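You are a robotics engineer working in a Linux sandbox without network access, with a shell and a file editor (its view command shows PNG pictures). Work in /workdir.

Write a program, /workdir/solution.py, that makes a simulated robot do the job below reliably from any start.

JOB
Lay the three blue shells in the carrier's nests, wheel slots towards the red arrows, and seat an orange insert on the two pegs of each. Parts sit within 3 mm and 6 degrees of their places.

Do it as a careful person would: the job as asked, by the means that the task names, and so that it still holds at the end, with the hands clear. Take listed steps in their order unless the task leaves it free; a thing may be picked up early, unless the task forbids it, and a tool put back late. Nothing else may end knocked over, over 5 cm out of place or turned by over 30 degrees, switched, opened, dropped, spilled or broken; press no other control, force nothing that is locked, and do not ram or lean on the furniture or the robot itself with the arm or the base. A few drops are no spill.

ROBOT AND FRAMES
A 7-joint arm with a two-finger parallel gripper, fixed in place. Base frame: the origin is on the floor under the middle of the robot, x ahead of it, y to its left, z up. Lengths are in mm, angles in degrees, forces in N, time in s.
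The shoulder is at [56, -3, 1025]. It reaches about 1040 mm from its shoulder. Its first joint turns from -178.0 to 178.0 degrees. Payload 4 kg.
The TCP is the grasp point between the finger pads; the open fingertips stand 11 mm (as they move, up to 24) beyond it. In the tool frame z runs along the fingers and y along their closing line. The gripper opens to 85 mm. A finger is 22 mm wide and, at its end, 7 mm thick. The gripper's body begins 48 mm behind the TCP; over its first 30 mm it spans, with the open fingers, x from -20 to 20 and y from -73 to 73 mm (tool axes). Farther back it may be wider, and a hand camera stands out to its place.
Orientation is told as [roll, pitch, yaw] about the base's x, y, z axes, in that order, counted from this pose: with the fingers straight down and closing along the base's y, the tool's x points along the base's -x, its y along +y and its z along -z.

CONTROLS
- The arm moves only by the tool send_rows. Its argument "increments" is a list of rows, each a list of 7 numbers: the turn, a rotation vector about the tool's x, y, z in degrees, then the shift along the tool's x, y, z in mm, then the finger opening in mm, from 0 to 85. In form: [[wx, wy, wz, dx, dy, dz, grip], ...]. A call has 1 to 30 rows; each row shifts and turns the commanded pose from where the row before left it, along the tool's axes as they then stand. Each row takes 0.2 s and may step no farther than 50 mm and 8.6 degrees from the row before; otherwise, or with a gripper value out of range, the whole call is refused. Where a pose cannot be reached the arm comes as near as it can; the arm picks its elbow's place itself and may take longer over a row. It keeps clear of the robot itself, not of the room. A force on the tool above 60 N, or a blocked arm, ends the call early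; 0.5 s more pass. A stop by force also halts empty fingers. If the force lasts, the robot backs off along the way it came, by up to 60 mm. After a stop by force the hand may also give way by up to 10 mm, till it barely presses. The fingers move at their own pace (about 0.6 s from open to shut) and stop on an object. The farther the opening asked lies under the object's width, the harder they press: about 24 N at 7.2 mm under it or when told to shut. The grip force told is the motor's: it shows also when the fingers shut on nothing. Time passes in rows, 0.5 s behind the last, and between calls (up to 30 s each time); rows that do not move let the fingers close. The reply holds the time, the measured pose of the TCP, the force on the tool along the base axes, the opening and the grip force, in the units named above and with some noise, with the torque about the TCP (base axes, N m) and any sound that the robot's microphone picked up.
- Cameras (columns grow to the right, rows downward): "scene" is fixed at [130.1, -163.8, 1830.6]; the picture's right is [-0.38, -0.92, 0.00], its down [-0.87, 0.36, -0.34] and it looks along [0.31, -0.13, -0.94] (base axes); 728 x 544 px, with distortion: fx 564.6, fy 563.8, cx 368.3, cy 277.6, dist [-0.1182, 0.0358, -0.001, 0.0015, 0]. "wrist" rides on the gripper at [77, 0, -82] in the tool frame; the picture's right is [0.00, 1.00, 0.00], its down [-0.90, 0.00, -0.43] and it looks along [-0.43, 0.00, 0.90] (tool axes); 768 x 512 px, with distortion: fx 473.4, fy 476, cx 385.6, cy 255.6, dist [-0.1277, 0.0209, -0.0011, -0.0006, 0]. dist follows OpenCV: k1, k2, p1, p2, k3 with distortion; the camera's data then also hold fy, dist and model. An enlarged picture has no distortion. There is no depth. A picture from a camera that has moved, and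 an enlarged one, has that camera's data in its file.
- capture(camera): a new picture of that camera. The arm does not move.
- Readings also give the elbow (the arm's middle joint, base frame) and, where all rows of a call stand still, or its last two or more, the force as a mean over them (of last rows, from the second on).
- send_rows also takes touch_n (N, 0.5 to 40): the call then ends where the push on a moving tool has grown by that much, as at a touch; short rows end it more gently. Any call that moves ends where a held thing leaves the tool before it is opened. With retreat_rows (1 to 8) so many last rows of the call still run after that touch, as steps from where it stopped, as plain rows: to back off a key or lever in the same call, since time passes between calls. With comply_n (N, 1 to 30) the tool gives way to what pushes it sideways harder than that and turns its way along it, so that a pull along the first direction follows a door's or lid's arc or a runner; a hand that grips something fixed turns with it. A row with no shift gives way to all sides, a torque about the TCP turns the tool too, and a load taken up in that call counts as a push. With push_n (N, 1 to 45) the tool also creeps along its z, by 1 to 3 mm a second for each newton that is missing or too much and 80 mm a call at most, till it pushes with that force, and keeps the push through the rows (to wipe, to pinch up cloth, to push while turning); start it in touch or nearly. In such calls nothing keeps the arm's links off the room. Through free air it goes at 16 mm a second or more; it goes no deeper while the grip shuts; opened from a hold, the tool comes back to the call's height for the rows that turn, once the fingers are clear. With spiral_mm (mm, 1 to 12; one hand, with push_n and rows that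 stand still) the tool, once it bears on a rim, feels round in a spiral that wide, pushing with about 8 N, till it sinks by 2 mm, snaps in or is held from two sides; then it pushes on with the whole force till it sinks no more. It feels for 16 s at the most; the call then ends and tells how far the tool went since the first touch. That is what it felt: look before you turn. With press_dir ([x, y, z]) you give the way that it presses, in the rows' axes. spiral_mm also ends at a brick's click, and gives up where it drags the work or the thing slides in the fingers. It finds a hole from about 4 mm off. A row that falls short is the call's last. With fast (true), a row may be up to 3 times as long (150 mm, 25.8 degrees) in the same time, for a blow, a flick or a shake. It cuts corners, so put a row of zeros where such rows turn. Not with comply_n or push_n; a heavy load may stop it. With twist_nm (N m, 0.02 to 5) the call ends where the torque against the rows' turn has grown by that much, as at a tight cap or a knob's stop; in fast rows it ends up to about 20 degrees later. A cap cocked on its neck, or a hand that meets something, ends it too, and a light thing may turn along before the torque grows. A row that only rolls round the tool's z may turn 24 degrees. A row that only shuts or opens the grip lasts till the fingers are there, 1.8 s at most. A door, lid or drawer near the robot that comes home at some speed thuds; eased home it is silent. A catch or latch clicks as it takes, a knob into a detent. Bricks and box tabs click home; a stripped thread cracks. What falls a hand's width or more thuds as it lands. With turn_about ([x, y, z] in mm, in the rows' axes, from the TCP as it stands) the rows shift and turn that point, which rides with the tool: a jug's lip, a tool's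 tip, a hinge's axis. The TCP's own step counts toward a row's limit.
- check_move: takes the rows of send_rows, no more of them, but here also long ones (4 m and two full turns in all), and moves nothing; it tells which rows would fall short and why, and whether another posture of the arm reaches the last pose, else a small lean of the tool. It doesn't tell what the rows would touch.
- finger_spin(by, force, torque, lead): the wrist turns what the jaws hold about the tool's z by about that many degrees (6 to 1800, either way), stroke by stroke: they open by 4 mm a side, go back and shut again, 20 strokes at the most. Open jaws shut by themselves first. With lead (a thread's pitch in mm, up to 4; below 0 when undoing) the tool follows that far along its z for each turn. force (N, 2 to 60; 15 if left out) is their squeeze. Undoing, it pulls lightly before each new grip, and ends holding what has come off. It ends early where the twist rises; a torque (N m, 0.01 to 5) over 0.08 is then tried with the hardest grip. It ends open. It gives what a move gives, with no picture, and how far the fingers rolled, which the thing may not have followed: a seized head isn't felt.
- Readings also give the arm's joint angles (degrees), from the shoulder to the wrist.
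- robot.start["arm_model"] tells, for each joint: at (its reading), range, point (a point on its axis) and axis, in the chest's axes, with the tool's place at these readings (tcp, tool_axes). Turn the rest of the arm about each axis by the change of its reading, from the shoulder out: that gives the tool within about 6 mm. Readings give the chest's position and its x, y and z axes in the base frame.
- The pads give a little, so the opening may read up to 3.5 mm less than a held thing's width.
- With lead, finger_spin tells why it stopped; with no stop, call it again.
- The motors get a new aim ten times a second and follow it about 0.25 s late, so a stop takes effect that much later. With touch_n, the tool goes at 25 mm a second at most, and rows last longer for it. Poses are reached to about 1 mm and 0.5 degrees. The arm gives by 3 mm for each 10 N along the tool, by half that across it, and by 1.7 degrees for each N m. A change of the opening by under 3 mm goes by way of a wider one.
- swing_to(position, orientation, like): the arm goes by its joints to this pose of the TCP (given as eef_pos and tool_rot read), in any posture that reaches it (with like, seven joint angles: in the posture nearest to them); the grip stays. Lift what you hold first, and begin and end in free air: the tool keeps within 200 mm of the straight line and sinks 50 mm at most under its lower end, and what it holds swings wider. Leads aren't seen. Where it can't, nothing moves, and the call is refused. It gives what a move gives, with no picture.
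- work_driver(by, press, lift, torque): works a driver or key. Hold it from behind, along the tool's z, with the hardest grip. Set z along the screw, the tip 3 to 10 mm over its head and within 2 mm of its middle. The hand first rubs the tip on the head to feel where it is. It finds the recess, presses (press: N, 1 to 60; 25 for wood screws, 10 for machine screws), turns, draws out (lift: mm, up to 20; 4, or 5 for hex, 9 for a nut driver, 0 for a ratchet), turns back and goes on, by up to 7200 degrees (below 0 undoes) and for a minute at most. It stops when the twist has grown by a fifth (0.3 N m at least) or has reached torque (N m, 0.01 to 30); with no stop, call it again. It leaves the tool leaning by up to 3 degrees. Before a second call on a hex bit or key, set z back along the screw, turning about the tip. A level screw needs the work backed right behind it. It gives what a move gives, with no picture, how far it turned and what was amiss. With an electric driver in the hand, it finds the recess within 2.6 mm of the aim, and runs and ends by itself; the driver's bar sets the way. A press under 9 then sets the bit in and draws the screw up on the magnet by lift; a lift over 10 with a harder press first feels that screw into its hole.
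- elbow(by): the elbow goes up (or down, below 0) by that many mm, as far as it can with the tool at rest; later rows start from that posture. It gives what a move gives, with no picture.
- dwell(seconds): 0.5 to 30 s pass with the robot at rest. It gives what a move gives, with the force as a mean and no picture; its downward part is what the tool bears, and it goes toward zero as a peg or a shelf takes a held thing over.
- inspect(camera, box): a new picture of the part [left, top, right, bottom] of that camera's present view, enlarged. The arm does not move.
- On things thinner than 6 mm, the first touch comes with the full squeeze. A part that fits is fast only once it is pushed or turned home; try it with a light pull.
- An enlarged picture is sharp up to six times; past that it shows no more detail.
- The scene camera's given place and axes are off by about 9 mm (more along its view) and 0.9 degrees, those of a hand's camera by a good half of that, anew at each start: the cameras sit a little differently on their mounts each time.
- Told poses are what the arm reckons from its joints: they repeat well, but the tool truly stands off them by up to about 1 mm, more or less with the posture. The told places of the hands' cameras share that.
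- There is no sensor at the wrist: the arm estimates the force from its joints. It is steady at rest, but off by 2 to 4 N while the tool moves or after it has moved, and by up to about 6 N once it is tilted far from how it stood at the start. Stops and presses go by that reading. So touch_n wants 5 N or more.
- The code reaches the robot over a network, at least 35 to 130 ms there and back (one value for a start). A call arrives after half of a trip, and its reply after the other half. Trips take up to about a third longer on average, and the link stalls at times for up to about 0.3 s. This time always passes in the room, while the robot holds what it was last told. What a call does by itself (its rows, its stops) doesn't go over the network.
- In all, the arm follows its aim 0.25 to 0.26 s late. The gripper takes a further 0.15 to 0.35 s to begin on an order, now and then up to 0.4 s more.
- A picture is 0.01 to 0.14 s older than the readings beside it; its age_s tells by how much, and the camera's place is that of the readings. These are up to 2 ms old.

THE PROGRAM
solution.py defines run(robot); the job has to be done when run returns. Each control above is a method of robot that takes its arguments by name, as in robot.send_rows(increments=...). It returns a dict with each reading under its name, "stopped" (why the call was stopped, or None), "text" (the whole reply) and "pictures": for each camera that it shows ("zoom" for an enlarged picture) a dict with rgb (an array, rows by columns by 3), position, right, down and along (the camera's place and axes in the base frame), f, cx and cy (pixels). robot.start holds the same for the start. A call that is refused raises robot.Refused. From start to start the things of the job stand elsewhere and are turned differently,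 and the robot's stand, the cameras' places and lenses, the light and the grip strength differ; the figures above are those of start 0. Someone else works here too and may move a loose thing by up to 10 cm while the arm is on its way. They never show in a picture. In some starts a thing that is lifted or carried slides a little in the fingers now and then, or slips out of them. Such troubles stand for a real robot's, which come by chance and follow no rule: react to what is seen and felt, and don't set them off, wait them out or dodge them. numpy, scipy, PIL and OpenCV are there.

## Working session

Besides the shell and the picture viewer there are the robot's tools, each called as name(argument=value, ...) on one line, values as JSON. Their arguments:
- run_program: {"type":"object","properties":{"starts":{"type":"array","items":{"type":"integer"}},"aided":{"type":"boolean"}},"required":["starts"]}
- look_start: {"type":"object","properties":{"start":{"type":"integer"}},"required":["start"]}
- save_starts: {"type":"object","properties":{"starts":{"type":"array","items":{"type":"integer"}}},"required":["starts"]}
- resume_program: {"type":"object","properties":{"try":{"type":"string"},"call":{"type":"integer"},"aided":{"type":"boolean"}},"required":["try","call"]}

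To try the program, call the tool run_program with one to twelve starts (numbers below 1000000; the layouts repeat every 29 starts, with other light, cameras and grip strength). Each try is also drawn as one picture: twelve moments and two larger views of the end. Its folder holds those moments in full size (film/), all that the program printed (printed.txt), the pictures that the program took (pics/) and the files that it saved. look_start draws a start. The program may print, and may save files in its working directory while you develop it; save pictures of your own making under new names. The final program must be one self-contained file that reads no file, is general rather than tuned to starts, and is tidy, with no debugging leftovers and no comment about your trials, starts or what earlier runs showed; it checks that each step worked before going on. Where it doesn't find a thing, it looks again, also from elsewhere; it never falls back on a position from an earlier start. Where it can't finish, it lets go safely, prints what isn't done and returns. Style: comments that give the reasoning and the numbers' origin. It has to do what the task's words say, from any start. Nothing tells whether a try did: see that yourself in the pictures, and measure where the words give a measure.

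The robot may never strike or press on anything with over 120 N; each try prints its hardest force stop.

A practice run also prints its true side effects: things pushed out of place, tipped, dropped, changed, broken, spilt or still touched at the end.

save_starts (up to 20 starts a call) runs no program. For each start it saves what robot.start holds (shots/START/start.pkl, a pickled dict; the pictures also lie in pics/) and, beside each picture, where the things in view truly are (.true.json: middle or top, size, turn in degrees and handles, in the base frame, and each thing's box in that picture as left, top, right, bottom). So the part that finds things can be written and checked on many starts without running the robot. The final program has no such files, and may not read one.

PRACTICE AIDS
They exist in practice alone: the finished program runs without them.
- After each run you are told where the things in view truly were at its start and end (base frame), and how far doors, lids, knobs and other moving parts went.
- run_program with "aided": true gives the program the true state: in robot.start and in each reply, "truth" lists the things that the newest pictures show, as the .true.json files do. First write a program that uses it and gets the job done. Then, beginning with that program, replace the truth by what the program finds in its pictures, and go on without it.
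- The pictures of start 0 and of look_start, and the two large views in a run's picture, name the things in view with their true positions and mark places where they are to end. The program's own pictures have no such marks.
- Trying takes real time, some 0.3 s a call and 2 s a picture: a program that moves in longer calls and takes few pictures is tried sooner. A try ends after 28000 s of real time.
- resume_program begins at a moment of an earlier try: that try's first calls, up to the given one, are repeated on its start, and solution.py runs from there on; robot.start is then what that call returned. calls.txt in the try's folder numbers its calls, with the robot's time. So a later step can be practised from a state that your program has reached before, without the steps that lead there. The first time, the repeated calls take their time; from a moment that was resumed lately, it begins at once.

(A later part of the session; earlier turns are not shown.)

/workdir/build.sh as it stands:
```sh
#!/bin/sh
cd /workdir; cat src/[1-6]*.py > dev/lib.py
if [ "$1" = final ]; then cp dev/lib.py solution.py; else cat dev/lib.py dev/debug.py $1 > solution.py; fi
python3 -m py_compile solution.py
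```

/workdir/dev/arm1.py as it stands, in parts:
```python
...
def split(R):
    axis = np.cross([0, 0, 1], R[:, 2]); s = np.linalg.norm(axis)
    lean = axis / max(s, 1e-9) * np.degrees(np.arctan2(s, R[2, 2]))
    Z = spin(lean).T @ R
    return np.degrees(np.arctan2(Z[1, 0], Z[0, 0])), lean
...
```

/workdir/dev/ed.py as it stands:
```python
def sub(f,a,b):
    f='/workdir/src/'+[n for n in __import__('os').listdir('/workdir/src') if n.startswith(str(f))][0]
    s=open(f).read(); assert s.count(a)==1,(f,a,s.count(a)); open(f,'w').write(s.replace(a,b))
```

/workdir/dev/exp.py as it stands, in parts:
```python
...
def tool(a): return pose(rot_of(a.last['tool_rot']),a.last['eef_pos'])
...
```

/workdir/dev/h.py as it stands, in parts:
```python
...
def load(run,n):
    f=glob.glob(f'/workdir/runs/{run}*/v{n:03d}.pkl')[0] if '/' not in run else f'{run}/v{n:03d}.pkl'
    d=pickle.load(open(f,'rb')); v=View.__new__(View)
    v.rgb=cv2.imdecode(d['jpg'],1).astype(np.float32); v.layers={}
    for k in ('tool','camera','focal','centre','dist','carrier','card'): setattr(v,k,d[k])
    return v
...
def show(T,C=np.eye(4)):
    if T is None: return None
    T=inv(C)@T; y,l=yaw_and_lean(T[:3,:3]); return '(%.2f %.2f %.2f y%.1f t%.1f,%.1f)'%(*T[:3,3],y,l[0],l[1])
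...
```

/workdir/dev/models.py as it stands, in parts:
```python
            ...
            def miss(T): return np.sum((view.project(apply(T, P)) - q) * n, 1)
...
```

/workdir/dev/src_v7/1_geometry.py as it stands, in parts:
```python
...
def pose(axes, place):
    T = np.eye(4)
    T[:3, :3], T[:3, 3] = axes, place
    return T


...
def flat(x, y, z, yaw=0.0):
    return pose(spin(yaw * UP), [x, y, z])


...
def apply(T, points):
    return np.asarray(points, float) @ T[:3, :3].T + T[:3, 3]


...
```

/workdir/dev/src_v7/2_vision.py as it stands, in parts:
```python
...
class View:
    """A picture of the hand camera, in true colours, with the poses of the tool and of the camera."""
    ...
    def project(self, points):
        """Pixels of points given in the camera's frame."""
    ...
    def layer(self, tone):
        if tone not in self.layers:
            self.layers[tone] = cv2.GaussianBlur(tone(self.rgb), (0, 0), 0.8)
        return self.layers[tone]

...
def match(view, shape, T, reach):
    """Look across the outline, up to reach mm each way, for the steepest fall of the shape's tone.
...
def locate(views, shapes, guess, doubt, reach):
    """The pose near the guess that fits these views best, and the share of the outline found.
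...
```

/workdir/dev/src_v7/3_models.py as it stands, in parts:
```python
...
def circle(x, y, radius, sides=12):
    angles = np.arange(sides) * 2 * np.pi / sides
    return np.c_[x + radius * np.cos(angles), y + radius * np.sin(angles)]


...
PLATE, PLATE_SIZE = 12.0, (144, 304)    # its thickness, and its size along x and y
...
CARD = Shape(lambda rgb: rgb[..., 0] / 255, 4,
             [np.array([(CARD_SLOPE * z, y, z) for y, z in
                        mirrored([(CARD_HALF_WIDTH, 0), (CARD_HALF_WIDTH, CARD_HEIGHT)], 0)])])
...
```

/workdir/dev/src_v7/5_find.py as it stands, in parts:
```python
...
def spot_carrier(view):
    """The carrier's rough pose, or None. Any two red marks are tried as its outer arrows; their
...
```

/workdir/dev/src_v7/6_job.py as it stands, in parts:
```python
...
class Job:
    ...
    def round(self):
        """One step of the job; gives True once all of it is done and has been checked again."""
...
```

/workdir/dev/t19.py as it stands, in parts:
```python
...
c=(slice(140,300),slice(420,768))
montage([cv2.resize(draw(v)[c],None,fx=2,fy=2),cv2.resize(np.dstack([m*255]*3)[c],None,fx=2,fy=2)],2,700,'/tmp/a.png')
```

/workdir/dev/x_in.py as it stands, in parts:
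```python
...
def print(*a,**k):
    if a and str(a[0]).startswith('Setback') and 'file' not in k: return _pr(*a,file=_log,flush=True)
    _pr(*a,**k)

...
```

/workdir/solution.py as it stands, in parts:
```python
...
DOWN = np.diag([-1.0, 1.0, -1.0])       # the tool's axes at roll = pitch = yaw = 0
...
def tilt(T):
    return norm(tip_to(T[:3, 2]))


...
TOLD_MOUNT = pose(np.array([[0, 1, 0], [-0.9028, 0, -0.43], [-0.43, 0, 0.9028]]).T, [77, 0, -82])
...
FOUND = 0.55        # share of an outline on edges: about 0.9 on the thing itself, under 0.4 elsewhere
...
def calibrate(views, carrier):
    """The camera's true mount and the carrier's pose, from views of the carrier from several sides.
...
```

View /workdir/runs/037_start2011/film.png

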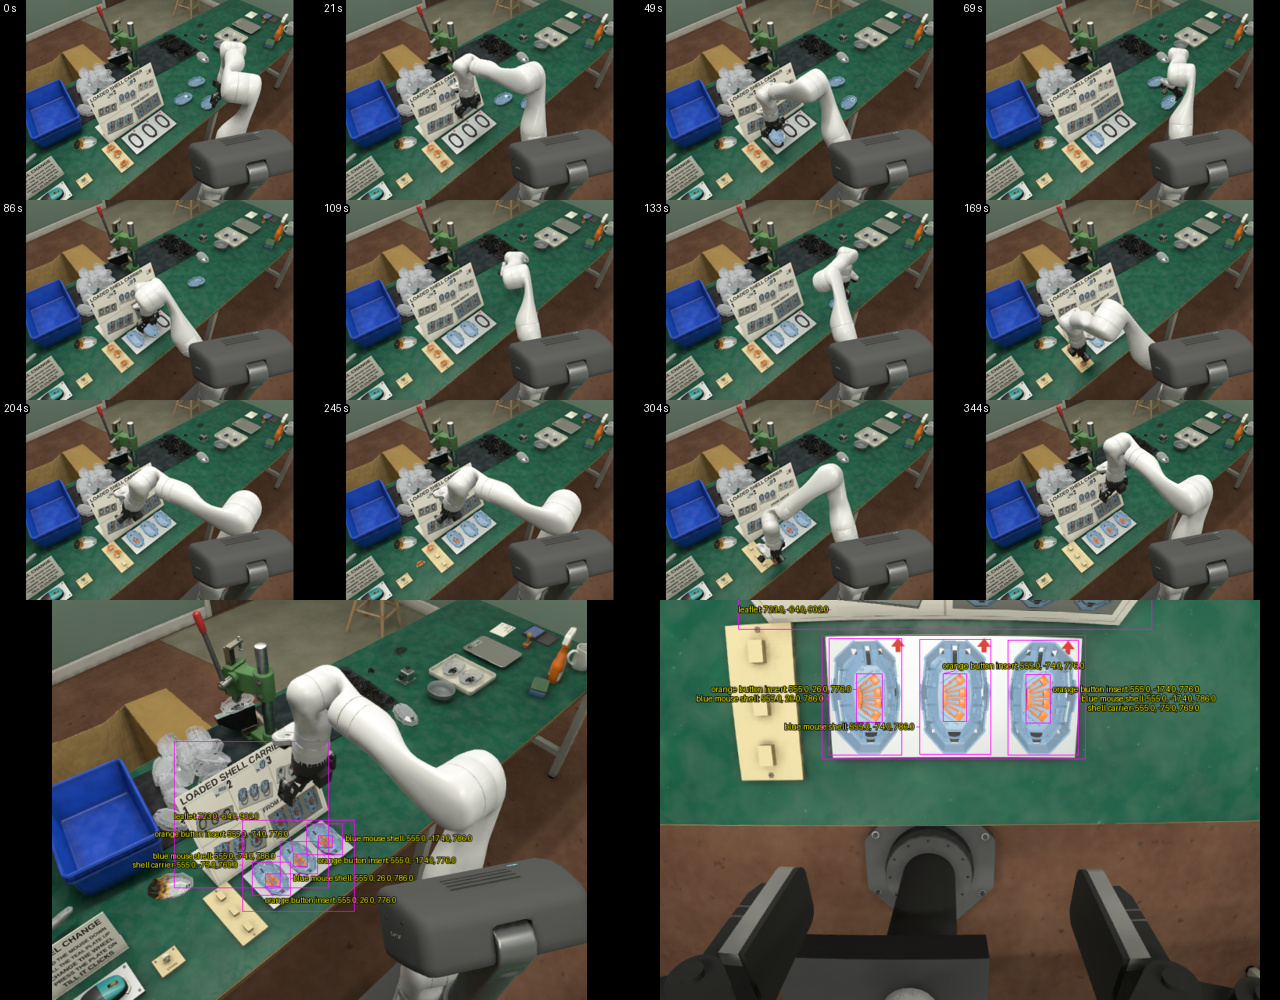

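```bash
cd /workdir; python3 - <<'E'
import glob,json,re
for f in sorted(glob.glob('shots/*/pics/*.true.json')):
    n=int(f.split('/')[1])
    if n%29==2011%29:
        d=json.load(open(f)); d=d if isinstance(d,list) else d.get('things',d)
        print(n,f.split('/')[-1],[(t.get('name'),t.get('middle')) for t in d if t.get('name') in('leaflet','shell carrier')])
E
cd dev; python3 - <<'E'
from h import *
import json
from PIL import Image
C=flat(555,-75,775-0.0,0)
for f in sorted(glob.glob('/workdir/runs/037_start2011/pics/*_wrist.json')):
    d=json.load(open(f))
    if d['position'][2]<1100: continue
    v=View(dict(d,rgb=np.array(Image.open(f[:-5]+'.png').convert('RGB'))),np.eye(4),pose(np.array([d['right'],d['down'],d['along']]).T,d['position']),np.ones(3))
    c=spot_carrier(v)
    if c is None: c=flat(555,-75,773,0); k='-'
    else: k='c'
    T,h=locate([v],[CARD],c@flat(95,0,-PLATE),[20,40,0,0,0,5],45)
    print(f[-14:-11],k,np.round(d['position']),show(T,c),round(h,2))
E
```

```text
10 000_scene.true.json [('shell carrier', None), ('leaflet', None)]
10 000_wrist.true.json [('shell carrier', None), ('leaflet', None)]
000 - [ 233. -341. 1112.] (96.89 -3.64 -12.00 y-0.3 t0.0,0.0) 0.63
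005 - [ 344. -387. 1214.] (100.94 1.47 -12.00 y-0.6 t0.0,0.0) 0.62
007 c [ 516. -155. 1215.] (91.10 10.26 -12.00 y-0.1 t0.0,0.0) 0.89
010 c [ 536.  -47. 1215.] (90.80 10.86 -12.00 y0.0 t0.0,0.0) 0.63
020 c [ 538.  -53. 1213.] (90.89 10.86 -12.00 y-0.1 t0.0,0.0) 0.65
023 - [ 429. -232. 1212.] (93.44 17.14 -12.00 y-0.5 t0.0,0.0) 1.0
050 - [ 537.  -51. 1215.] (89.93 18.38 -12.00 y-0.4 t0.0,0.0) 0.64
053 - [ 428. -232. 1210.] (93.09 16.73 -12.00 y-0.5 t0.0,0.0) 1.0
079 - [ 536.  -52. 1214.] (90.19 18.71 -12.00 y-0.4 t0.0,0.0) 0.64
083 - [ 429. -232. 1211.] (93.22 16.82 -12.00 y-0.5 t0.0,0.0) 1.0
106 - [ 537.  -53. 1215.] (90.16 18.42 -12.00 y-0.4 t0.0,0.0) 0.64
110 - [ 429. -232. 1211.] (93.47 16.86 -12.00 y-0.5 t0.0,0.0) 1.0
137 - [ 529.   85. 1214.] (88.58 16.99 -12.00 y-0.4 t0.0,0.0) 0.81
171 - [ 529.   83. 1214.] (88.85 16.98 -12.00 y-0.4 t0.0,0.0) 0.81
195 - [ 530.   85. 1215.] (88.98 16.93 -12.00 y-0.4 t0.0,0.0) 0.82
229 - [ 530.   83. 1215.] (89.04 17.29 -12.00 y-0.4 t0.0,0.0) 0.81
```

run_program(starts=[2019,2020,2021,2022,2023,2024,2025,2026,2027,2028])

```text
start 2019: the program ran to its end; ended at 313 s after 213 calls; force stops 0; side effects: none; picture: runs/038_start2019/film.png
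truly, at the start (base frame, mm): blue mouse shell middle [273.0, -553.0, 774.0], turned -46.0 degrees; orange button insert middle [564.0, -197.0, 780.0], turned -133.0 degrees; blue mouse shell middle [184.0, -619.0, 774.0], turned -49.0 degrees; orange button insert middle [608.0, -240.0, 780.0], turned -138.0 degrees; blue mouse shell middle [60.0, -740.0, 774.0], turned 112.0 degrees; orange button insert middle [652.0, -284.0, 780.0], turned -134.0 degrees
truly, at the end (base frame, mm): blue mouse shell middle [516.0, -339.0, 786.0], turned -45.0 degrees; orange button insert middle [516.0, -339.0, 776.0], turned -45.0 degrees; blue mouse shell middle [446.0, -409.0, 786.0], turned -45.0 degrees; orange button insert middle [446.0, -409.0, 776.0], turned -45.0 degrees; blue mouse shell middle [375.0, -480.0, 786.0], turned -45.0 degrees; orange button insert middle [375.0, -480.0, 776.0], turned -45.0 degrees; shell carrier middle [445.0, -410.0, 769.0], turned -135.0 degrees; leaflet middle [585.0, -514.0, 902.0], turned -135.0 degrees
Done: three shells lie in the nests, each with an insert seated on its pegs.

start 2020: the program ran to its end; ended at 362 s after 243 calls; force stops 0; side effects: none; picture: runs/038_start2020/film.png
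truly, at the start (base frame, mm): blue mouse shell middle [510.0, -304.0, 774.0], turned -9.0 degrees; orange button insert middle [488.0, 160.0, 780.0], turned -88.0 degrees; blue mouse shell middle [588.0, -485.0, 774.0], turned 65.0 degrees; orange button insert middle [563.0, 146.0, 778.0], turned -95.0 degrees; blue mouse shell middle [445.0, -578.0, 774.0], turned 77.0 degrees; orange button insert middle [612.0, 160.0, 780.0], turned -89.0 degrees; leaflet middle [727.0, -50.0, 902.0], turned -90.0 degrees; shell carrier middle [555.0, -75.0, 769.0], turned -90.0 degrees; scorched mouse shell middle [730.0, 250.0, 774.0], turned 62.0 degrees; new scroll wheel middle [556.0, 370.0, 781.0], turned -90.0 degrees
truly, at the end (base frame, mm): blue mouse shell middle [555.0, 26.0, 786.0], turned 0.0 degrees; orange button insert middle [555.0, 26.0, 776.0], turned 1.0 degrees; blue mouse shell middle [555.0, -74.0, 786.0], turned 0.0 degrees; orange button insert middle [554.0, -74.0, 776.0], turned 0.0 degrees; blue mouse shell middle [555.0, -174.0, 786.0], turned 0.0 degrees; orange button insert middle [555.0, -174.0, 776.0], turned 0.0 degrees; leaflet middle [727.0, -50.0, 902.0], turned -90.0 degrees; shell carrier middle [555.0, -75.0, 769.0], turned -90.0 degrees
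Done: three shells lie in the nests, each with an insert seated on its pegs.

start 2021: the program ran to its end; ended at 378 s after 243 calls; force stops 0; side effects: none; picture: runs/038_start2021/film.png
truly, at the start (base frame, mm): blue mouse shell middle [190.0, -467.0, 774.0], turned -51.0 degrees; orange button insert middle [494.0, -126.0, 780.0], turned -133.0 degrees; blue mouse shell middle [102.0, -547.0, 774.0], turned 135.0 degrees; orange button insert middle [526.0, -174.0, 779.0], turned -144.0 degrees; blue mouse shell middle [37.0, -712.0, 774.0], turned 111.0 degrees; orange button insert middle [581.0, -214.0, 780.0], turned -134.0 degrees
truly, at the end (base frame, mm): blue mouse shell middle [445.0, -268.0, 786.0], turned -45.0 degrees; orange button insert middle [445.0, -268.0, 776.0], turned -44.0 degrees; blue mouse shell middle [375.0, -339.0, 786.0], turned -45.0 degrees; orange button insert middle [375.0, -338.0, 776.0], turned -45.0 degrees; blue mouse shell middle [304.0, -410.0, 786.0], turned -45.0 degrees; orange button insert middle [304.0, -410.0, 776.0], turned -46.0 degrees; leaflet middle [514.0, -443.0, 902.0], turned -135.0 degrees; shell carrier middle [375.0, -339.0, 769.0], turned -135.0 degrees
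Done: three shells lie in the nests, each with an insert seated on its pegs.

start 2022: the program ran to its end; ended at 375 s after 255 calls; force stops 0; side effects: none; picture: runs/038_start2022/film.png
truly, at the start (base frame, mm): blue mouse shell middle [504.0, -355.0, 774.0], turned -8.0 degrees; orange button insert middle [488.0, 110.0, 780.0], turned -88.0 degrees; blue mouse shell middle [629.0, -499.0, 774.0], turned -93.0 degrees; orange button insert middle [558.0, 95.0, 778.0], turned -92.0 degrees; blue mouse shell middle [485.0, -555.0, 774.0], turned 84.0 degrees; orange button insert middle [612.0, 110.0, 780.0], turned -89.0 degrees; leaflet middle [727.0, -100.0, 902.0], turned -90.0 degrees; shell carrier middle [555.0, -125.0, 769.0], turned -90.0 degrees; scorched mouse shell middle [730.0, 200.0, 774.0], turned 62.0 degrees; new scroll wheel middle [556.0, 320.0, 781.0], turned -90.0 degrees
truly, at the end (base frame, mm): blue mouse shell middle [555.0, -24.0, 786.0], turned 0.0 degrees; orange button insert middle [555.0, -24.0, 776.0], turned 1.0 degrees; blue mouse shell middle [555.0, -124.0, 786.0], turned 0.0 degrees; orange button insert middle [555.0, -124.0, 776.0], turned 1.0 degrees; blue mouse shell middle [555.0, -224.0, 786.0], turned 0.0 degrees; orange button insert middle [555.0, -224.0, 776.0], turned 1.0 degrees; leaflet middle [727.0, -100.0, 902.0], turned -90.0 degrees; shell carrier middle [555.0, -125.0, 769.0], turned -90.0 degrees
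Setback: the shell is not where it was
Done: three shells lie in the nests, each with an insert seated on its pegs.

start 2023: the program ran to its end; ended at 356 s after 239 calls; force stops 0; side effects: none; picture: runs/038_start2023/film.png
truly, at the start (base frame, mm): blue mouse shell middle [469.0, -301.0, 774.0], turned -10.0 degrees; orange button insert middle [438.0, 160.0, 780.0], turned -88.0 degrees; blue mouse shell middle [519.0, -424.0, 774.0], turned -6.0 degrees; orange button insert middle [484.0, 151.0, 778.0], turned -88.0 degrees; blue mouse shell middle [535.0, -627.0, 774.0], turned -102.0 degrees; orange button insert middle [562.0, 160.0, 780.0], turned -89.0 degrees; shell carrier middle [505.0, -75.0, 769.0], turned -90.0 degrees; leaflet middle [677.0, -50.0, 902.0], turned -90.0 degrees
truly, at the end (base frame, mm): blue mouse shell middle [505.0, 26.0, 786.0], turned 0.0 degrees; orange button insert middle [505.0, 26.0, 776.0], turned -1.0 degrees; blue mouse shell middle [505.0, -74.0, 786.0], turned 0.0 degrees; orange button insert middle [505.0, -74.0, 776.0], turned 0.0 degrees; blue mouse shell middle [505.0, -174.0, 786.0], turned 0.0 degrees; orange button insert middle [505.0, -174.0, 776.0], turned 0.0 degrees; leaflet middle [677.0, -50.0, 902.0], turned -90.0 degrees; shell carrier middle [505.0, -75.0, 769.0], turned -90.0 degrees
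Done: three shells lie in the nests, each with an insert seated on its pegs.

start 2024: the program ran to its end; ended at 382 s after 259 calls; force stops 0; side effects: none; picture: runs/038_start2024/film.png
truly, at the start (base frame, mm): blue mouse shell middle [442.0, -245.0, 774.0], turned -8.0 degrees; orange button insert middle [438.0, 210.0, 780.0], turned -88.0 degrees; blue mouse shell middle [518.0, -394.0, 774.0], turned 12.0 degrees; orange button insert middle [484.0, 219.0, 778.0], turned -89.0 degrees; blue mouse shell middle [486.0, -578.0, 774.0], turned -67.0 degrees; orange button insert middle [562.0, 210.0, 780.0], turned -89.0 degrees
truly, at the end (base frame, mm): blue mouse shell middle [504.0, 76.0, 786.0], turned 0.0 degrees; orange button insert middle [505.0, 76.0, 776.0], turned 0.0 degrees; blue mouse shell middle [505.0, -25.0, 786.0], turned 0.0 degrees; orange button insert middle [505.0, -25.0, 776.0], turned 0.0 degrees; blue mouse shell middle [505.0, -124.0, 786.0], turned 0.0 degrees; orange button insert middle [505.0, -124.0, 776.0], turned 0.0 degrees; leaflet middle [677.0, 0.0, 902.0], turned -90.0 degrees; shell carrier middle [505.0, -25.0, 769.0], turned -90.0 degrees
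Setback: the held shell is not where it was
Setback: the arm was stopped: stopped in row 9: the held thing left the tool; the commanded pose is now the measured one
Done: three shells lie in the nests, each with an insert seated on its pegs.

start 2025: the program ran to its end; ended at 333 s after 229 calls; force stops 0; side effects: none; picture: runs/038_start2025/film.png
truly, at the start (base frame, mm): blue mouse shell middle [559.0, -306.0, 774.0], turned -156.0 degrees; orange button insert middle [488.0, 160.0, 780.0], turned -88.0 degrees; blue mouse shell middle [517.0, -459.0, 774.0], turned 0.0 degrees; orange button insert middle [551.0, 151.0, 780.0], turned -88.0 degrees; blue mouse shell middle [527.0, -600.0, 774.0], turned 179.0 degrees; orange button insert middle [612.0, 160.0, 780.0], turned -89.0 degrees
truly, at the end (base frame, mm): blue mouse shell middle [555.0, 25.0, 786.0], turned 0.0 degrees; orange button insert middle [555.0, 25.0, 776.0], turned 0.0 degrees; blue mouse shell middle [555.0, -74.0, 786.0], turned 0.0 degrees; orange button insert middle [555.0, -74.0, 776.0], turned 0.0 degrees; blue mouse shell middle [555.0, -174.0, 786.0], turned 0.0 degrees; orange button insert middle [555.0, -174.0, 776.0], turned 0.0 degrees; leaflet middle [727.0, -50.0, 902.0], turned -90.0 degrees; shell carrier middle [555.0, -75.0, 769.0], turned -90.0 degrees
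Setback: the shell is not where it was
Done: three shells lie in the nests, each with an insert seated on its pegs.

start 2026: the program ran to its end; ended at 404 s after 274 calls; force stops 0; side effects: none; picture: runs/038_start2026/film.png
truly, at the start (base frame, mm): blue mouse shell middle [418.0, -468.0, 774.0], turned -158.0 degrees; orange button insert middle [438.0, 110.0, 780.0], turned -88.0 degrees; blue mouse shell middle [578.0, -413.0, 774.0], turned -171.0 degrees; orange button insert middle [515.0, 97.0, 778.0], turned -94.0 degrees; blue mouse shell middle [480.0, -667.0, 774.0], turned 62.0 degrees; orange button insert middle [562.0, 110.0, 780.0], turned -89.0 degrees
truly, at the end (base frame, mm): blue mouse shell middle [505.0, -124.0, 786.0], turned 0.0 degrees; orange button insert middle [505.0, -24.0, 776.0], turned 0.0 degrees; blue mouse shell middle [505.0, -24.0, 786.0], turned 0.0 degrees; orange button insert middle [505.0, -124.0, 776.0], turned 0.0 degrees; blue mouse shell middle [505.0, -224.0, 786.0], turned 0.0 degrees; orange button insert middle [505.0, -225.0, 776.0], turned 0.0 degrees; leaflet middle [677.0, -100.0, 902.0], turned -90.0 degrees; shell carrier middle [505.0, -125.0, 769.0], turned -90.0 degrees
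Setback: the carrier and the fingers do not fit the pictures
Setback: the fingers did not close on the part as they should
Done: three shells lie in the nests, each with an insert seated on its pegs.

start 2027: the program ran to its end; ended at 366 s after 246 calls; force stops 0; side effects: none; picture: runs/038_start2027/film.png
truly, at the start (base frame, mm): blue mouse shell middle [514.0, -361.0, 774.0], turned -179.0 degrees; orange button insert middle [438.0, 110.0, 780.0], turned -88.0 degrees; blue mouse shell middle [481.0, -477.0, 774.0], turned -169.0 degrees; orange button insert middle [500.0, 110.0, 780.0], turned -93.0 degrees; blue mouse shell middle [560.0, -659.0, 774.0], turned -75.0 degrees; orange button insert middle [562.0, 110.0, 780.0], turned -89.0 degrees
truly, at the end (base frame, mm): blue mouse shell middle [504.0, -24.0, 786.0], turned 0.0 degrees; orange button insert middle [505.0, -24.0, 776.0], turned 1.0 degrees; blue mouse shell middle [505.0, -124.0, 786.0], turned 0.0 degrees; orange button insert middle [505.0, -124.0, 776.0], turned 1.0 degrees; blue mouse shell middle [505.0, -224.0, 786.0], turned 0.0 degrees; orange button insert middle [505.0, -224.0, 776.0], turned -1.0 degrees; leaflet middle [677.0, -100.0, 902.0], turned -90.0 degrees; shell carrier middle [505.0, -125.0, 769.0], turned -90.0 degrees
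Setback: the shell is not where it was
Done: three shells lie in the nests, each with an insert seated on its pegs.

start 2028: the program ran to its end; ended at 356 s after 241 calls; force stops 0; side effects: none; picture: runs/038_start2028/film.png
truly, at the start (base frame, mm): blue mouse shell middle [488.0, -302.0, 774.0], turned -7.0 degrees; orange button insert middle [438.0, 160.0, 780.0], turned -88.0 degrees; blue mouse shell middle [464.0, -426.0, 774.0], turned -5.0 degrees; orange button insert middle [485.0, 170.0, 778.0], turned -95.0 degrees; blue mouse shell middle [460.0, -595.0, 774.0], turned -147.0 degrees; orange button insert middle [562.0, 160.0, 780.0], turned -87.0 degrees; shell carrier middle [505.0, -75.0, 769.0], turned -90.0 degrees
truly, at the end (base frame, mm): blue mouse shell middle [505.0, 26.0, 786.0], turned 0.0 degrees; orange button insert middle [505.0, 26.0, 776.0], turned 0.0 degrees; blue mouse shell middle [504.0, -74.0, 786.0], turned 0.0 degrees; orange button insert middle [505.0, -74.0, 776.0], turned 0.0 degrees; blue mouse shell middle [505.0, -174.0, 786.0], turned 0.0 degrees; orange button insert middle [505.0, -174.0, 776.0], turned 0.0 degrees; leaflet middle [677.0, -50.0, 902.0], turned -90.0 degrees; shell carrier middle [505.0, -75.0, 769.0], turned -90.0 degrees
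Done: three shells lie in the nests, each with an insert seated on its pegs.
```

```bash
cd /workdir; cmp solution.py dev/solution_v7.py && echo same; head -32 runs/038_start2026/calls.txt | grep -E "capture|swing" | tr '\n' ';'; echo; cd dev; cat > t23.py <<'E'
from h import *
import json,sys,lib
from PIL import Image
def views(run):
    out=[]
    for f in sorted(glob.glob(f'{run}/pics/*_wrist.json'))[1:22]:
        d=json.load(open(f)); cam=pose(np.array([d['right'],d['down'],d['along']]).T,d['position'])
        u,_,w=np.linalg.svd(cam[:3,:3]); cam[:3,:3]=u@w
        v=View(dict(d,rgb=np.array(Image.open(f[:-5]+'.png').convert('RGB'))),cam@inv(TOLD_MOUNT),TOLD_MOUNT,np.ones(3)); v.n=f[-14:-11]; out.append(v)
    return out
_s=lib.solve
def s2(a,b,c):
    x,h=_s(a,b,c)
    if len(b)>6: print('   x',x.round(1),'hits',np.round(h,2),end='')
    return x,h
lib.solve=s2
if __name__=='__main__':
  for run in sorted(glob.glob(sys.argv[1])):
    V=views(run); low=[v.tool[2,3]<1000 and tilt(v.tool@pose(DOWN,[0,0,0]))<3 for v in V]
    for i in range(2,len(V)-2):
        if all(low[i:i+3]) and not low[i-1] and not low[i-2]:
            c=spot_carrier(V[i-2])
            if c is None: continue
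            print(run[-4:],V[i].n,end='')
            try: calibrate(V[i-1:i+3],c); print()
            except Trouble: print(' FAIL')
E
python3 t23.py '/workdir/runs/03[678]_*'
```

```text
same
2 7.9 s swing_to;4 9.5 s capture;6 11.9 s capture;8 13.9 s capture;10 17.9 s capture;12 21.4 s capture;14 24.8 s capture;16 32.0 s swing_to;18 33.6 s capture;20 35.1 s capture;22 39.1 s capture;24 42.5 s capture;26 46.0 s capture;28 50.3 s capture;31 52.6 s capture;
2000 010   x [-2.7 -0.2 -8.6  0.1 -0.2 -0.5  0.8  3.4  8.3  0.4] hits [1.   1.   1.   1.   0.58]
2001 010   x [-4.8 -0.3  2.5 -0.2 -0.   0.2  2.   3.6 -0.7 -0.4] hits [0.96 1.   1.   1.   0.59]
2002 012   x [ 1.3 -0.9 -4.3 -0.4  0.2  0.1 -4.2 -0.6  5.2 -0.6] hits [0.96 1.   1.   1.   0.52]
2003 010   x [ 1.3  1.6 -0.6 -0.2 -0.2 -0.4 -5.4  0.6  1.4  0.3] hits [0.91 1.   1.   1.   0.59]
2004 010   x [-2.2  1.1 -2.4 -0.5  0.   0.2 -5.1  2.9  1.8 -0.3] hits [0.85 1.   1.   1.   0.54]
2005 010   x [ -0.9  -0.6 -11.8   0.7   0.5  -0.5   5.1  -3.9  13.5   0.4] hits [0.81 1.   1.   0.98 0.39] FAIL
2006 012   x [-7.3  1.1  2.9 -0.1 -0.1 -0.1 -0.1  8.1 -2.5  0.1] hits [1.   1.   1.   1.   0.59]
2007 010   x [ 2.1  0.5  0.2  0.2  0.4 -0.  -1.9 -5.2 -3.4  0. ] hits [1.   1.   1.   1.   0.58]
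2008 010   x [ 0.3 -2.  10.5 -0.   0.4 -0.7  1.4 -4.3 -8.3  0.7] hits [0.81 1.   1.   0.98 0.57]
2009 012   x [-1.8  2.2  6.4 -0.3 -0.2 -0.6 -4.9  5.7 -4.3  0.4] hits [0.79 1.   1.   1.   0.56]
2010 012   x [  3.   -1.5  13.5   0.6  -0.2   0.2   3.4  -3.7 -14.4  -0.2] hits [0.93 1.   1.   1.   0.59]
2011 012   x [ 6.   0.9  1.1  0.3  0.3 -0.2 -2.5 -8.5 -1.3  0.2] hits [0.99 1.   1.   1.   0.53]
2012 010   x [-9.2 -1.8 -4.4 -0.3 -0.7 -0.2  4.4 11.9  7.   0.1] hits [1.   1.   1.   1.   0.53]
2013 012   x [ 0.6 -0.4  0.2  0.4 -0.2 -0.1  2.3 -2.1 -0.1  0.1] hits [1.   1.   0.99 1.   0.57]
2014 010   x [ 0.   2.7 -0.1 -0.   0.  -0.5 -5.3  1.5  0.3  0.4] hits [1.   1.   1.   1.   0.48]
2015 010   x [-6.9  4.1 -2.5 -0.4  0.2 -0.1 -9.4  2.7  2.4  0.1] hits [0.99 1.   1.   1.   0.51]
2016 010   x [-2.2 -4.8 -1.1  0.7  0.4 -0.1  8.5  4.2  2.4  0.2] hits [0.96 1.   1.   1.   0.59]
2017 010   x [ 0.5 -0.7  3.4 -0.5  0.   0.2 -4.8 -1.6 -4.5 -0.2] hits [0.9  1.   1.   1.   0.58]
2018 010   x [  8.6  -5.6   0.5   0.4  -0.1   0.6   2.5 -12.4  -1.3  -0.5] hits [0.93 1.   1.   1.   0.59]
2019 012   x [-4.5 -3.8 -2.6 -0.2  0.1  0.2  3.   1.5  1.6 -0.2] hits [0.9  1.   1.   1.   0.53]
2020 010   x [ 0.6  1.9  6.8 -0.1  0.4 -0.  -4.5 -4.4 -5.2  0.1] hits [0.96 1.   1.   1.   0.56]
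2021 012   x [ 0.4 -0.6 -2.4  0.1 -0.1 -0.4 -0.7 -1.2  3.4  0.3] hits [0.98 1.   1.   1.   0.58]
2022 010   x [ 1.1 -0.2  2.   0.1 -0.2 -0.5 -0.3 -0.5 -4.2  0.4] hits [0.7  1.   1.   1.   0.58]
2023 010   x [ 3.4  0.9  1.8  0.3  0.2  0.1 -1.4 -5.8 -2.3 -0.1] hits [0.97 1.   1.   1.   0.55]
2024 012   x [-4.5 -0.8 -0.1  0.5 -0.2 -0.2  6.2  1.1  0.9  0.2] hits [1.   1.   1.   1.   0.58]
2025 012   x [-0.  -3.5  0.7 -0.2 -0.1 -0.4 -0.8  0.1 -0.8  0.3] hits [0.68 1.   1.   1.   0.55]
2026 012   x [-0.2 -3.   7.2  0.1 -0.1  0.1  2.7 -1.8 -7.7 -0.1] hits [1.   1.   1.   1.   0.41]
2026 028   x [-0.4 -2.9  7.5  0.2 -0.   0.   2.4 -1.3 -8.4 -0.1] hits [0.99 1.   1.   1.   0.57]
2027 010   x [ 3.6 -3.8 -9.9  0.   0.1  0.2 -0.3 -7.1  8.6 -0.3] hits [0.98 1.   1.   1.   0.56]
2028 012   x [ -1.7   6.5  -7.9  -0.5   0.5  -0.5 -11.4   0.2   7.7   0.5] hits [1.   1.   1.   1.   0.59]
```

```bash
cd /workdir/dev; cat > t24.py <<'E'
from t23 import *
ims=[]
for run,n in (('036_start2005','010'),('038_start2026','012'),('038_start2026','028')):
    V=views('/workdir/runs/'+run); i=[v.n for v in V].index(n)
    W=V[i-1:i+3]; c=spot_carrier(V[i-2]); got={}
    def s3(a,b,cc):
        x,h=_s(a,b,cc); got.update(a=a,x=x,h=h); return x,h
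    lib.solve=s3
    try: calibrate(W,c)
    except Trouble: pass
    f,sh,place=got['a'][-1]; T=place(got['x']); L=f.layer(sh.tone)
    im=cv2.cvtColor(np.uint8(np.clip((L+1.0)*255,0,255)),cv2.COLOR_GRAY2BGR)
    pts,px,nm,w=match(f,sh,T,0.7); p=f.project(apply(T,pts)); miss=((p-px)*nm).sum(1)
    per=f.focal[0]/np.median(apply(T,pts)[:,2])
    S=3; big=cv2.resize(im,None,fx=S,fy=S); col=cv2.resize(np.uint8(W[1].rgb[:,:,::-1]),None,fx=S,fy=S)
    for q,m,ww in zip(p,miss,w):
        k=(0,255,0) if abs(m)<max(1,.3*per) and ww>.1 else ((0,0,255) if ww>.1 else (255,0,0))
        for I in (big,col): cv2.circle(I,tuple(int(v) for v in (q+.5)*S),3,k,-1)
    x0,y0=p.min(0)-12; x1,y1=p.max(0)+12; l=p[p[:,0]<384]; r=p[p[:,0]>384]
    row=[I[int(y0*S):int(y1*S),int((s[:,0].min()-15)*S):int((s[:,0].max()+15)*S)] for I in (big,col) for s in (l,r)]
    ims.append(cv2.resize(np.hstack(row),(1400,330))); print(run,n,round(got['h'][-1],2),round(per,1),np.round(np.percentile(miss[w>.1],[10,50,90]),1),round(np.mean(w>.1),2))
cv2.imwrite('/tmp/a.png',np.vstack(ims))
E
python3 t24.py
```

```text
Traceback (most recent call last):
  File "/workdir/dev/t24.py", line 9, in <module>
    try: calibrate(W,c)
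         ~~~~~~~~~^^^^^
  File "/workdir/dev/lib.py", line 601, in calibrate
    x, hits = solve(sightings, [5, 5, 5, 0.6, 0.6, 0.6, 15, 15, 15, 2], narrowing(16, 0.7))
              ~~~~~^^^^^^^^^^^^^^^^^^^^^^^^^^^^^^^^^^^^^^^^^^^^^^^^^^^^^^^^^^^^^^^^^^^^^^^^
  File "/workdir/dev/t24.py", line 7, in s3
    x,h=_s(a,b,cc); got.update(a=a,x=x,h=h); return x,h
        ^^
NameError: name '_s' is not defined. Did you mean: 'os'?
```

View /tmp/a.png

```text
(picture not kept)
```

```bash
cd /workdir/dev; sed -i '1a from t23 import _s' t24.py; python3 t24.py
```

```text
036_start2005 010 0.39 4.1 [-2.   0.2  1.8] 0.6
038_start2026 012 0.41 4.7 [-3.4  0.2  0.8] 0.63
038_start2026 028 0.57 4.7 [-0.9  0.2  0.4] 0.64
```

View /tmp/a.png

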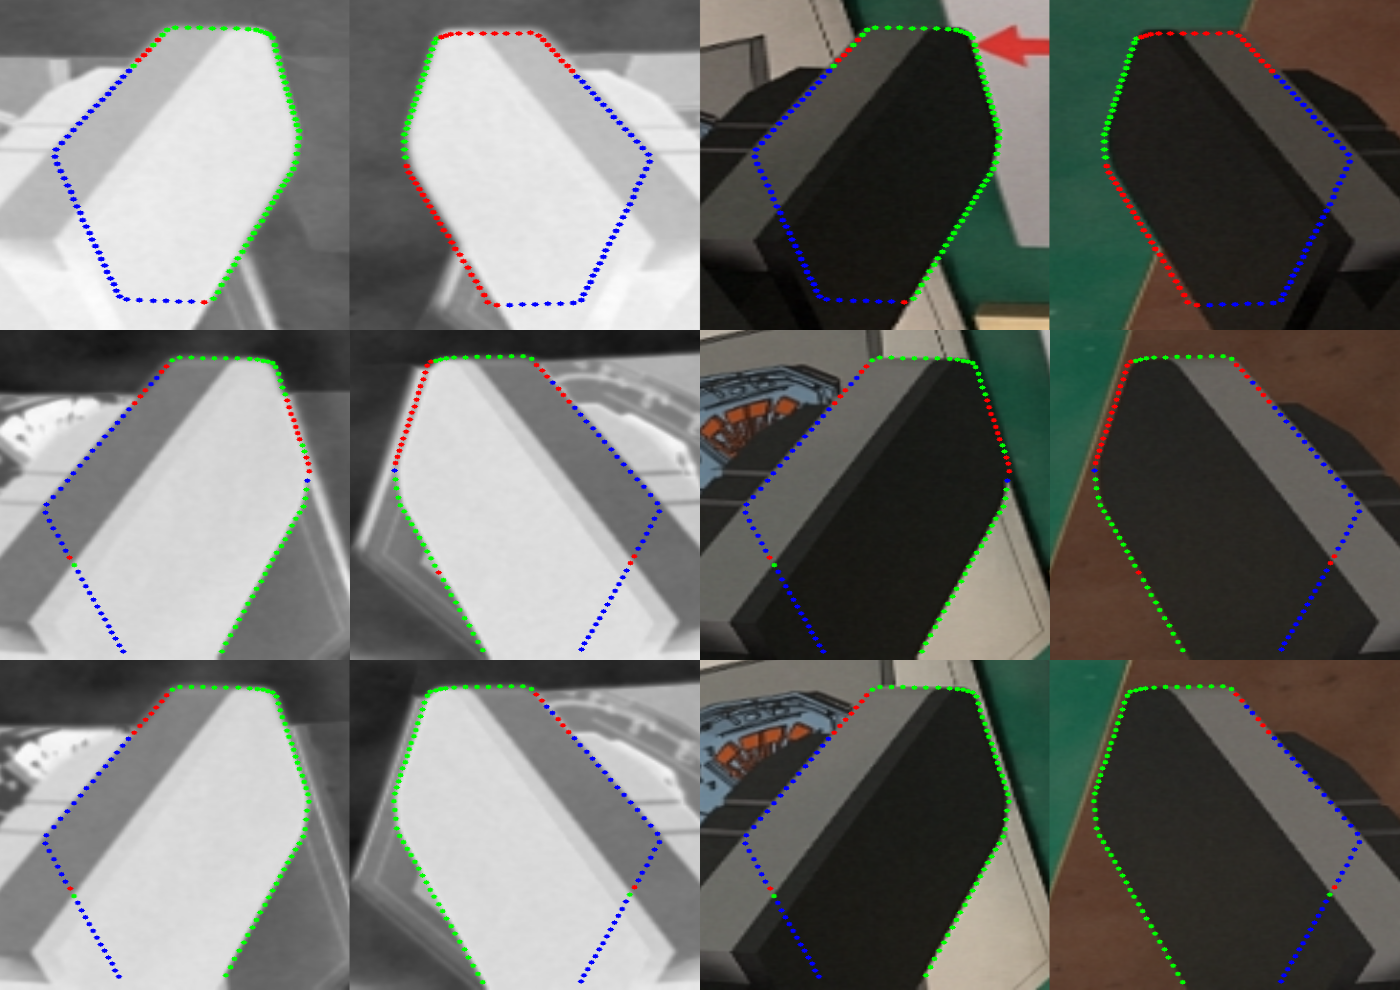

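```bash
cd /workdir/dev; cat > t25.py <<'E'
from t23 import *
from t23 import _s
rng=np.random.default_rng(0); R={1:[],2:[],4:[]}
for run in sorted(glob.glob('/workdir/runs/03[678]_*'))[::2]:
    V=views(run); low=[v.tool[2,3]<1000 and tilt(v.tool@pose(DOWN,[0,0,0]))<3 for v in V]
    i=[i for i in range(2,len(V)-2) if all(low[i:i+3]) and not low[i-1] and not low[i-2]][0]; got={}
    def s3(a,b,cc):
        x,h=_s(a,b,cc); got.update(a=a,x=x); return x,h
    lib.solve=s3
    try: calibrate(V[i-1:i+3],spot_carrier(V[i-2]))
    except Trouble: pass
    f,sh,place=got['a'][-1]
    for d in R:
        for a in range(0,360,45):
            e=np.zeros(10); e[:2]=d*np.cos(np.radians(a)),d*np.sin(np.radians(a))
            R[d].append(_s([(f,sh,lambda x:place(got['x']+e))],[1],[0.7])[1][0])
for d in R: print(d,'mm off: median, 90%, max',np.round(np.percentile(R[d],[50,90,100]),2))
E
python3 t25.py
```

```text
1 mm off: median, 90%, max [0.11 0.31 0.43]
2 mm off: median, 90%, max [0.08 0.2  0.28]
4 mm off: median, 90%, max [0.12 0.22 0.29]
```

```bash
cd /workdir/dev; python3 - <<'E'
from ed import sub
sub(5,'''    if min(hits[:-1]) < FOUND or hits[-1] < 0.4:    # a third of the fingers' outline is no real edge
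''','''    # Much of the fingers' outline is no real edge: 0.4 to 0.6 of it fits, and under 0.3 when 2 mm off.
    if min(hits[:-1]) < FOUND or hits[-1] < 0.33:
''')
E
cd ..; ./build.sh final; diff dev/solution_v7.py solution.py; awk 'length>108' solution.py; grep -n -i -E "pickle|open\(|_log|RIG |truth" solution.py
```

```text
602c602,603
<     if min(hits[:-1]) < FOUND or hits[-1] < 0.4:    # a third of the fingers' outline is no real edge
---
>     # Much of the fingers' outline is no real edge: 0.4 to 0.6 of it fits, and under 0.3 when 2 mm off.
>     if min(hits[:-1]) < FOUND or hits[-1] < 0.33:
```

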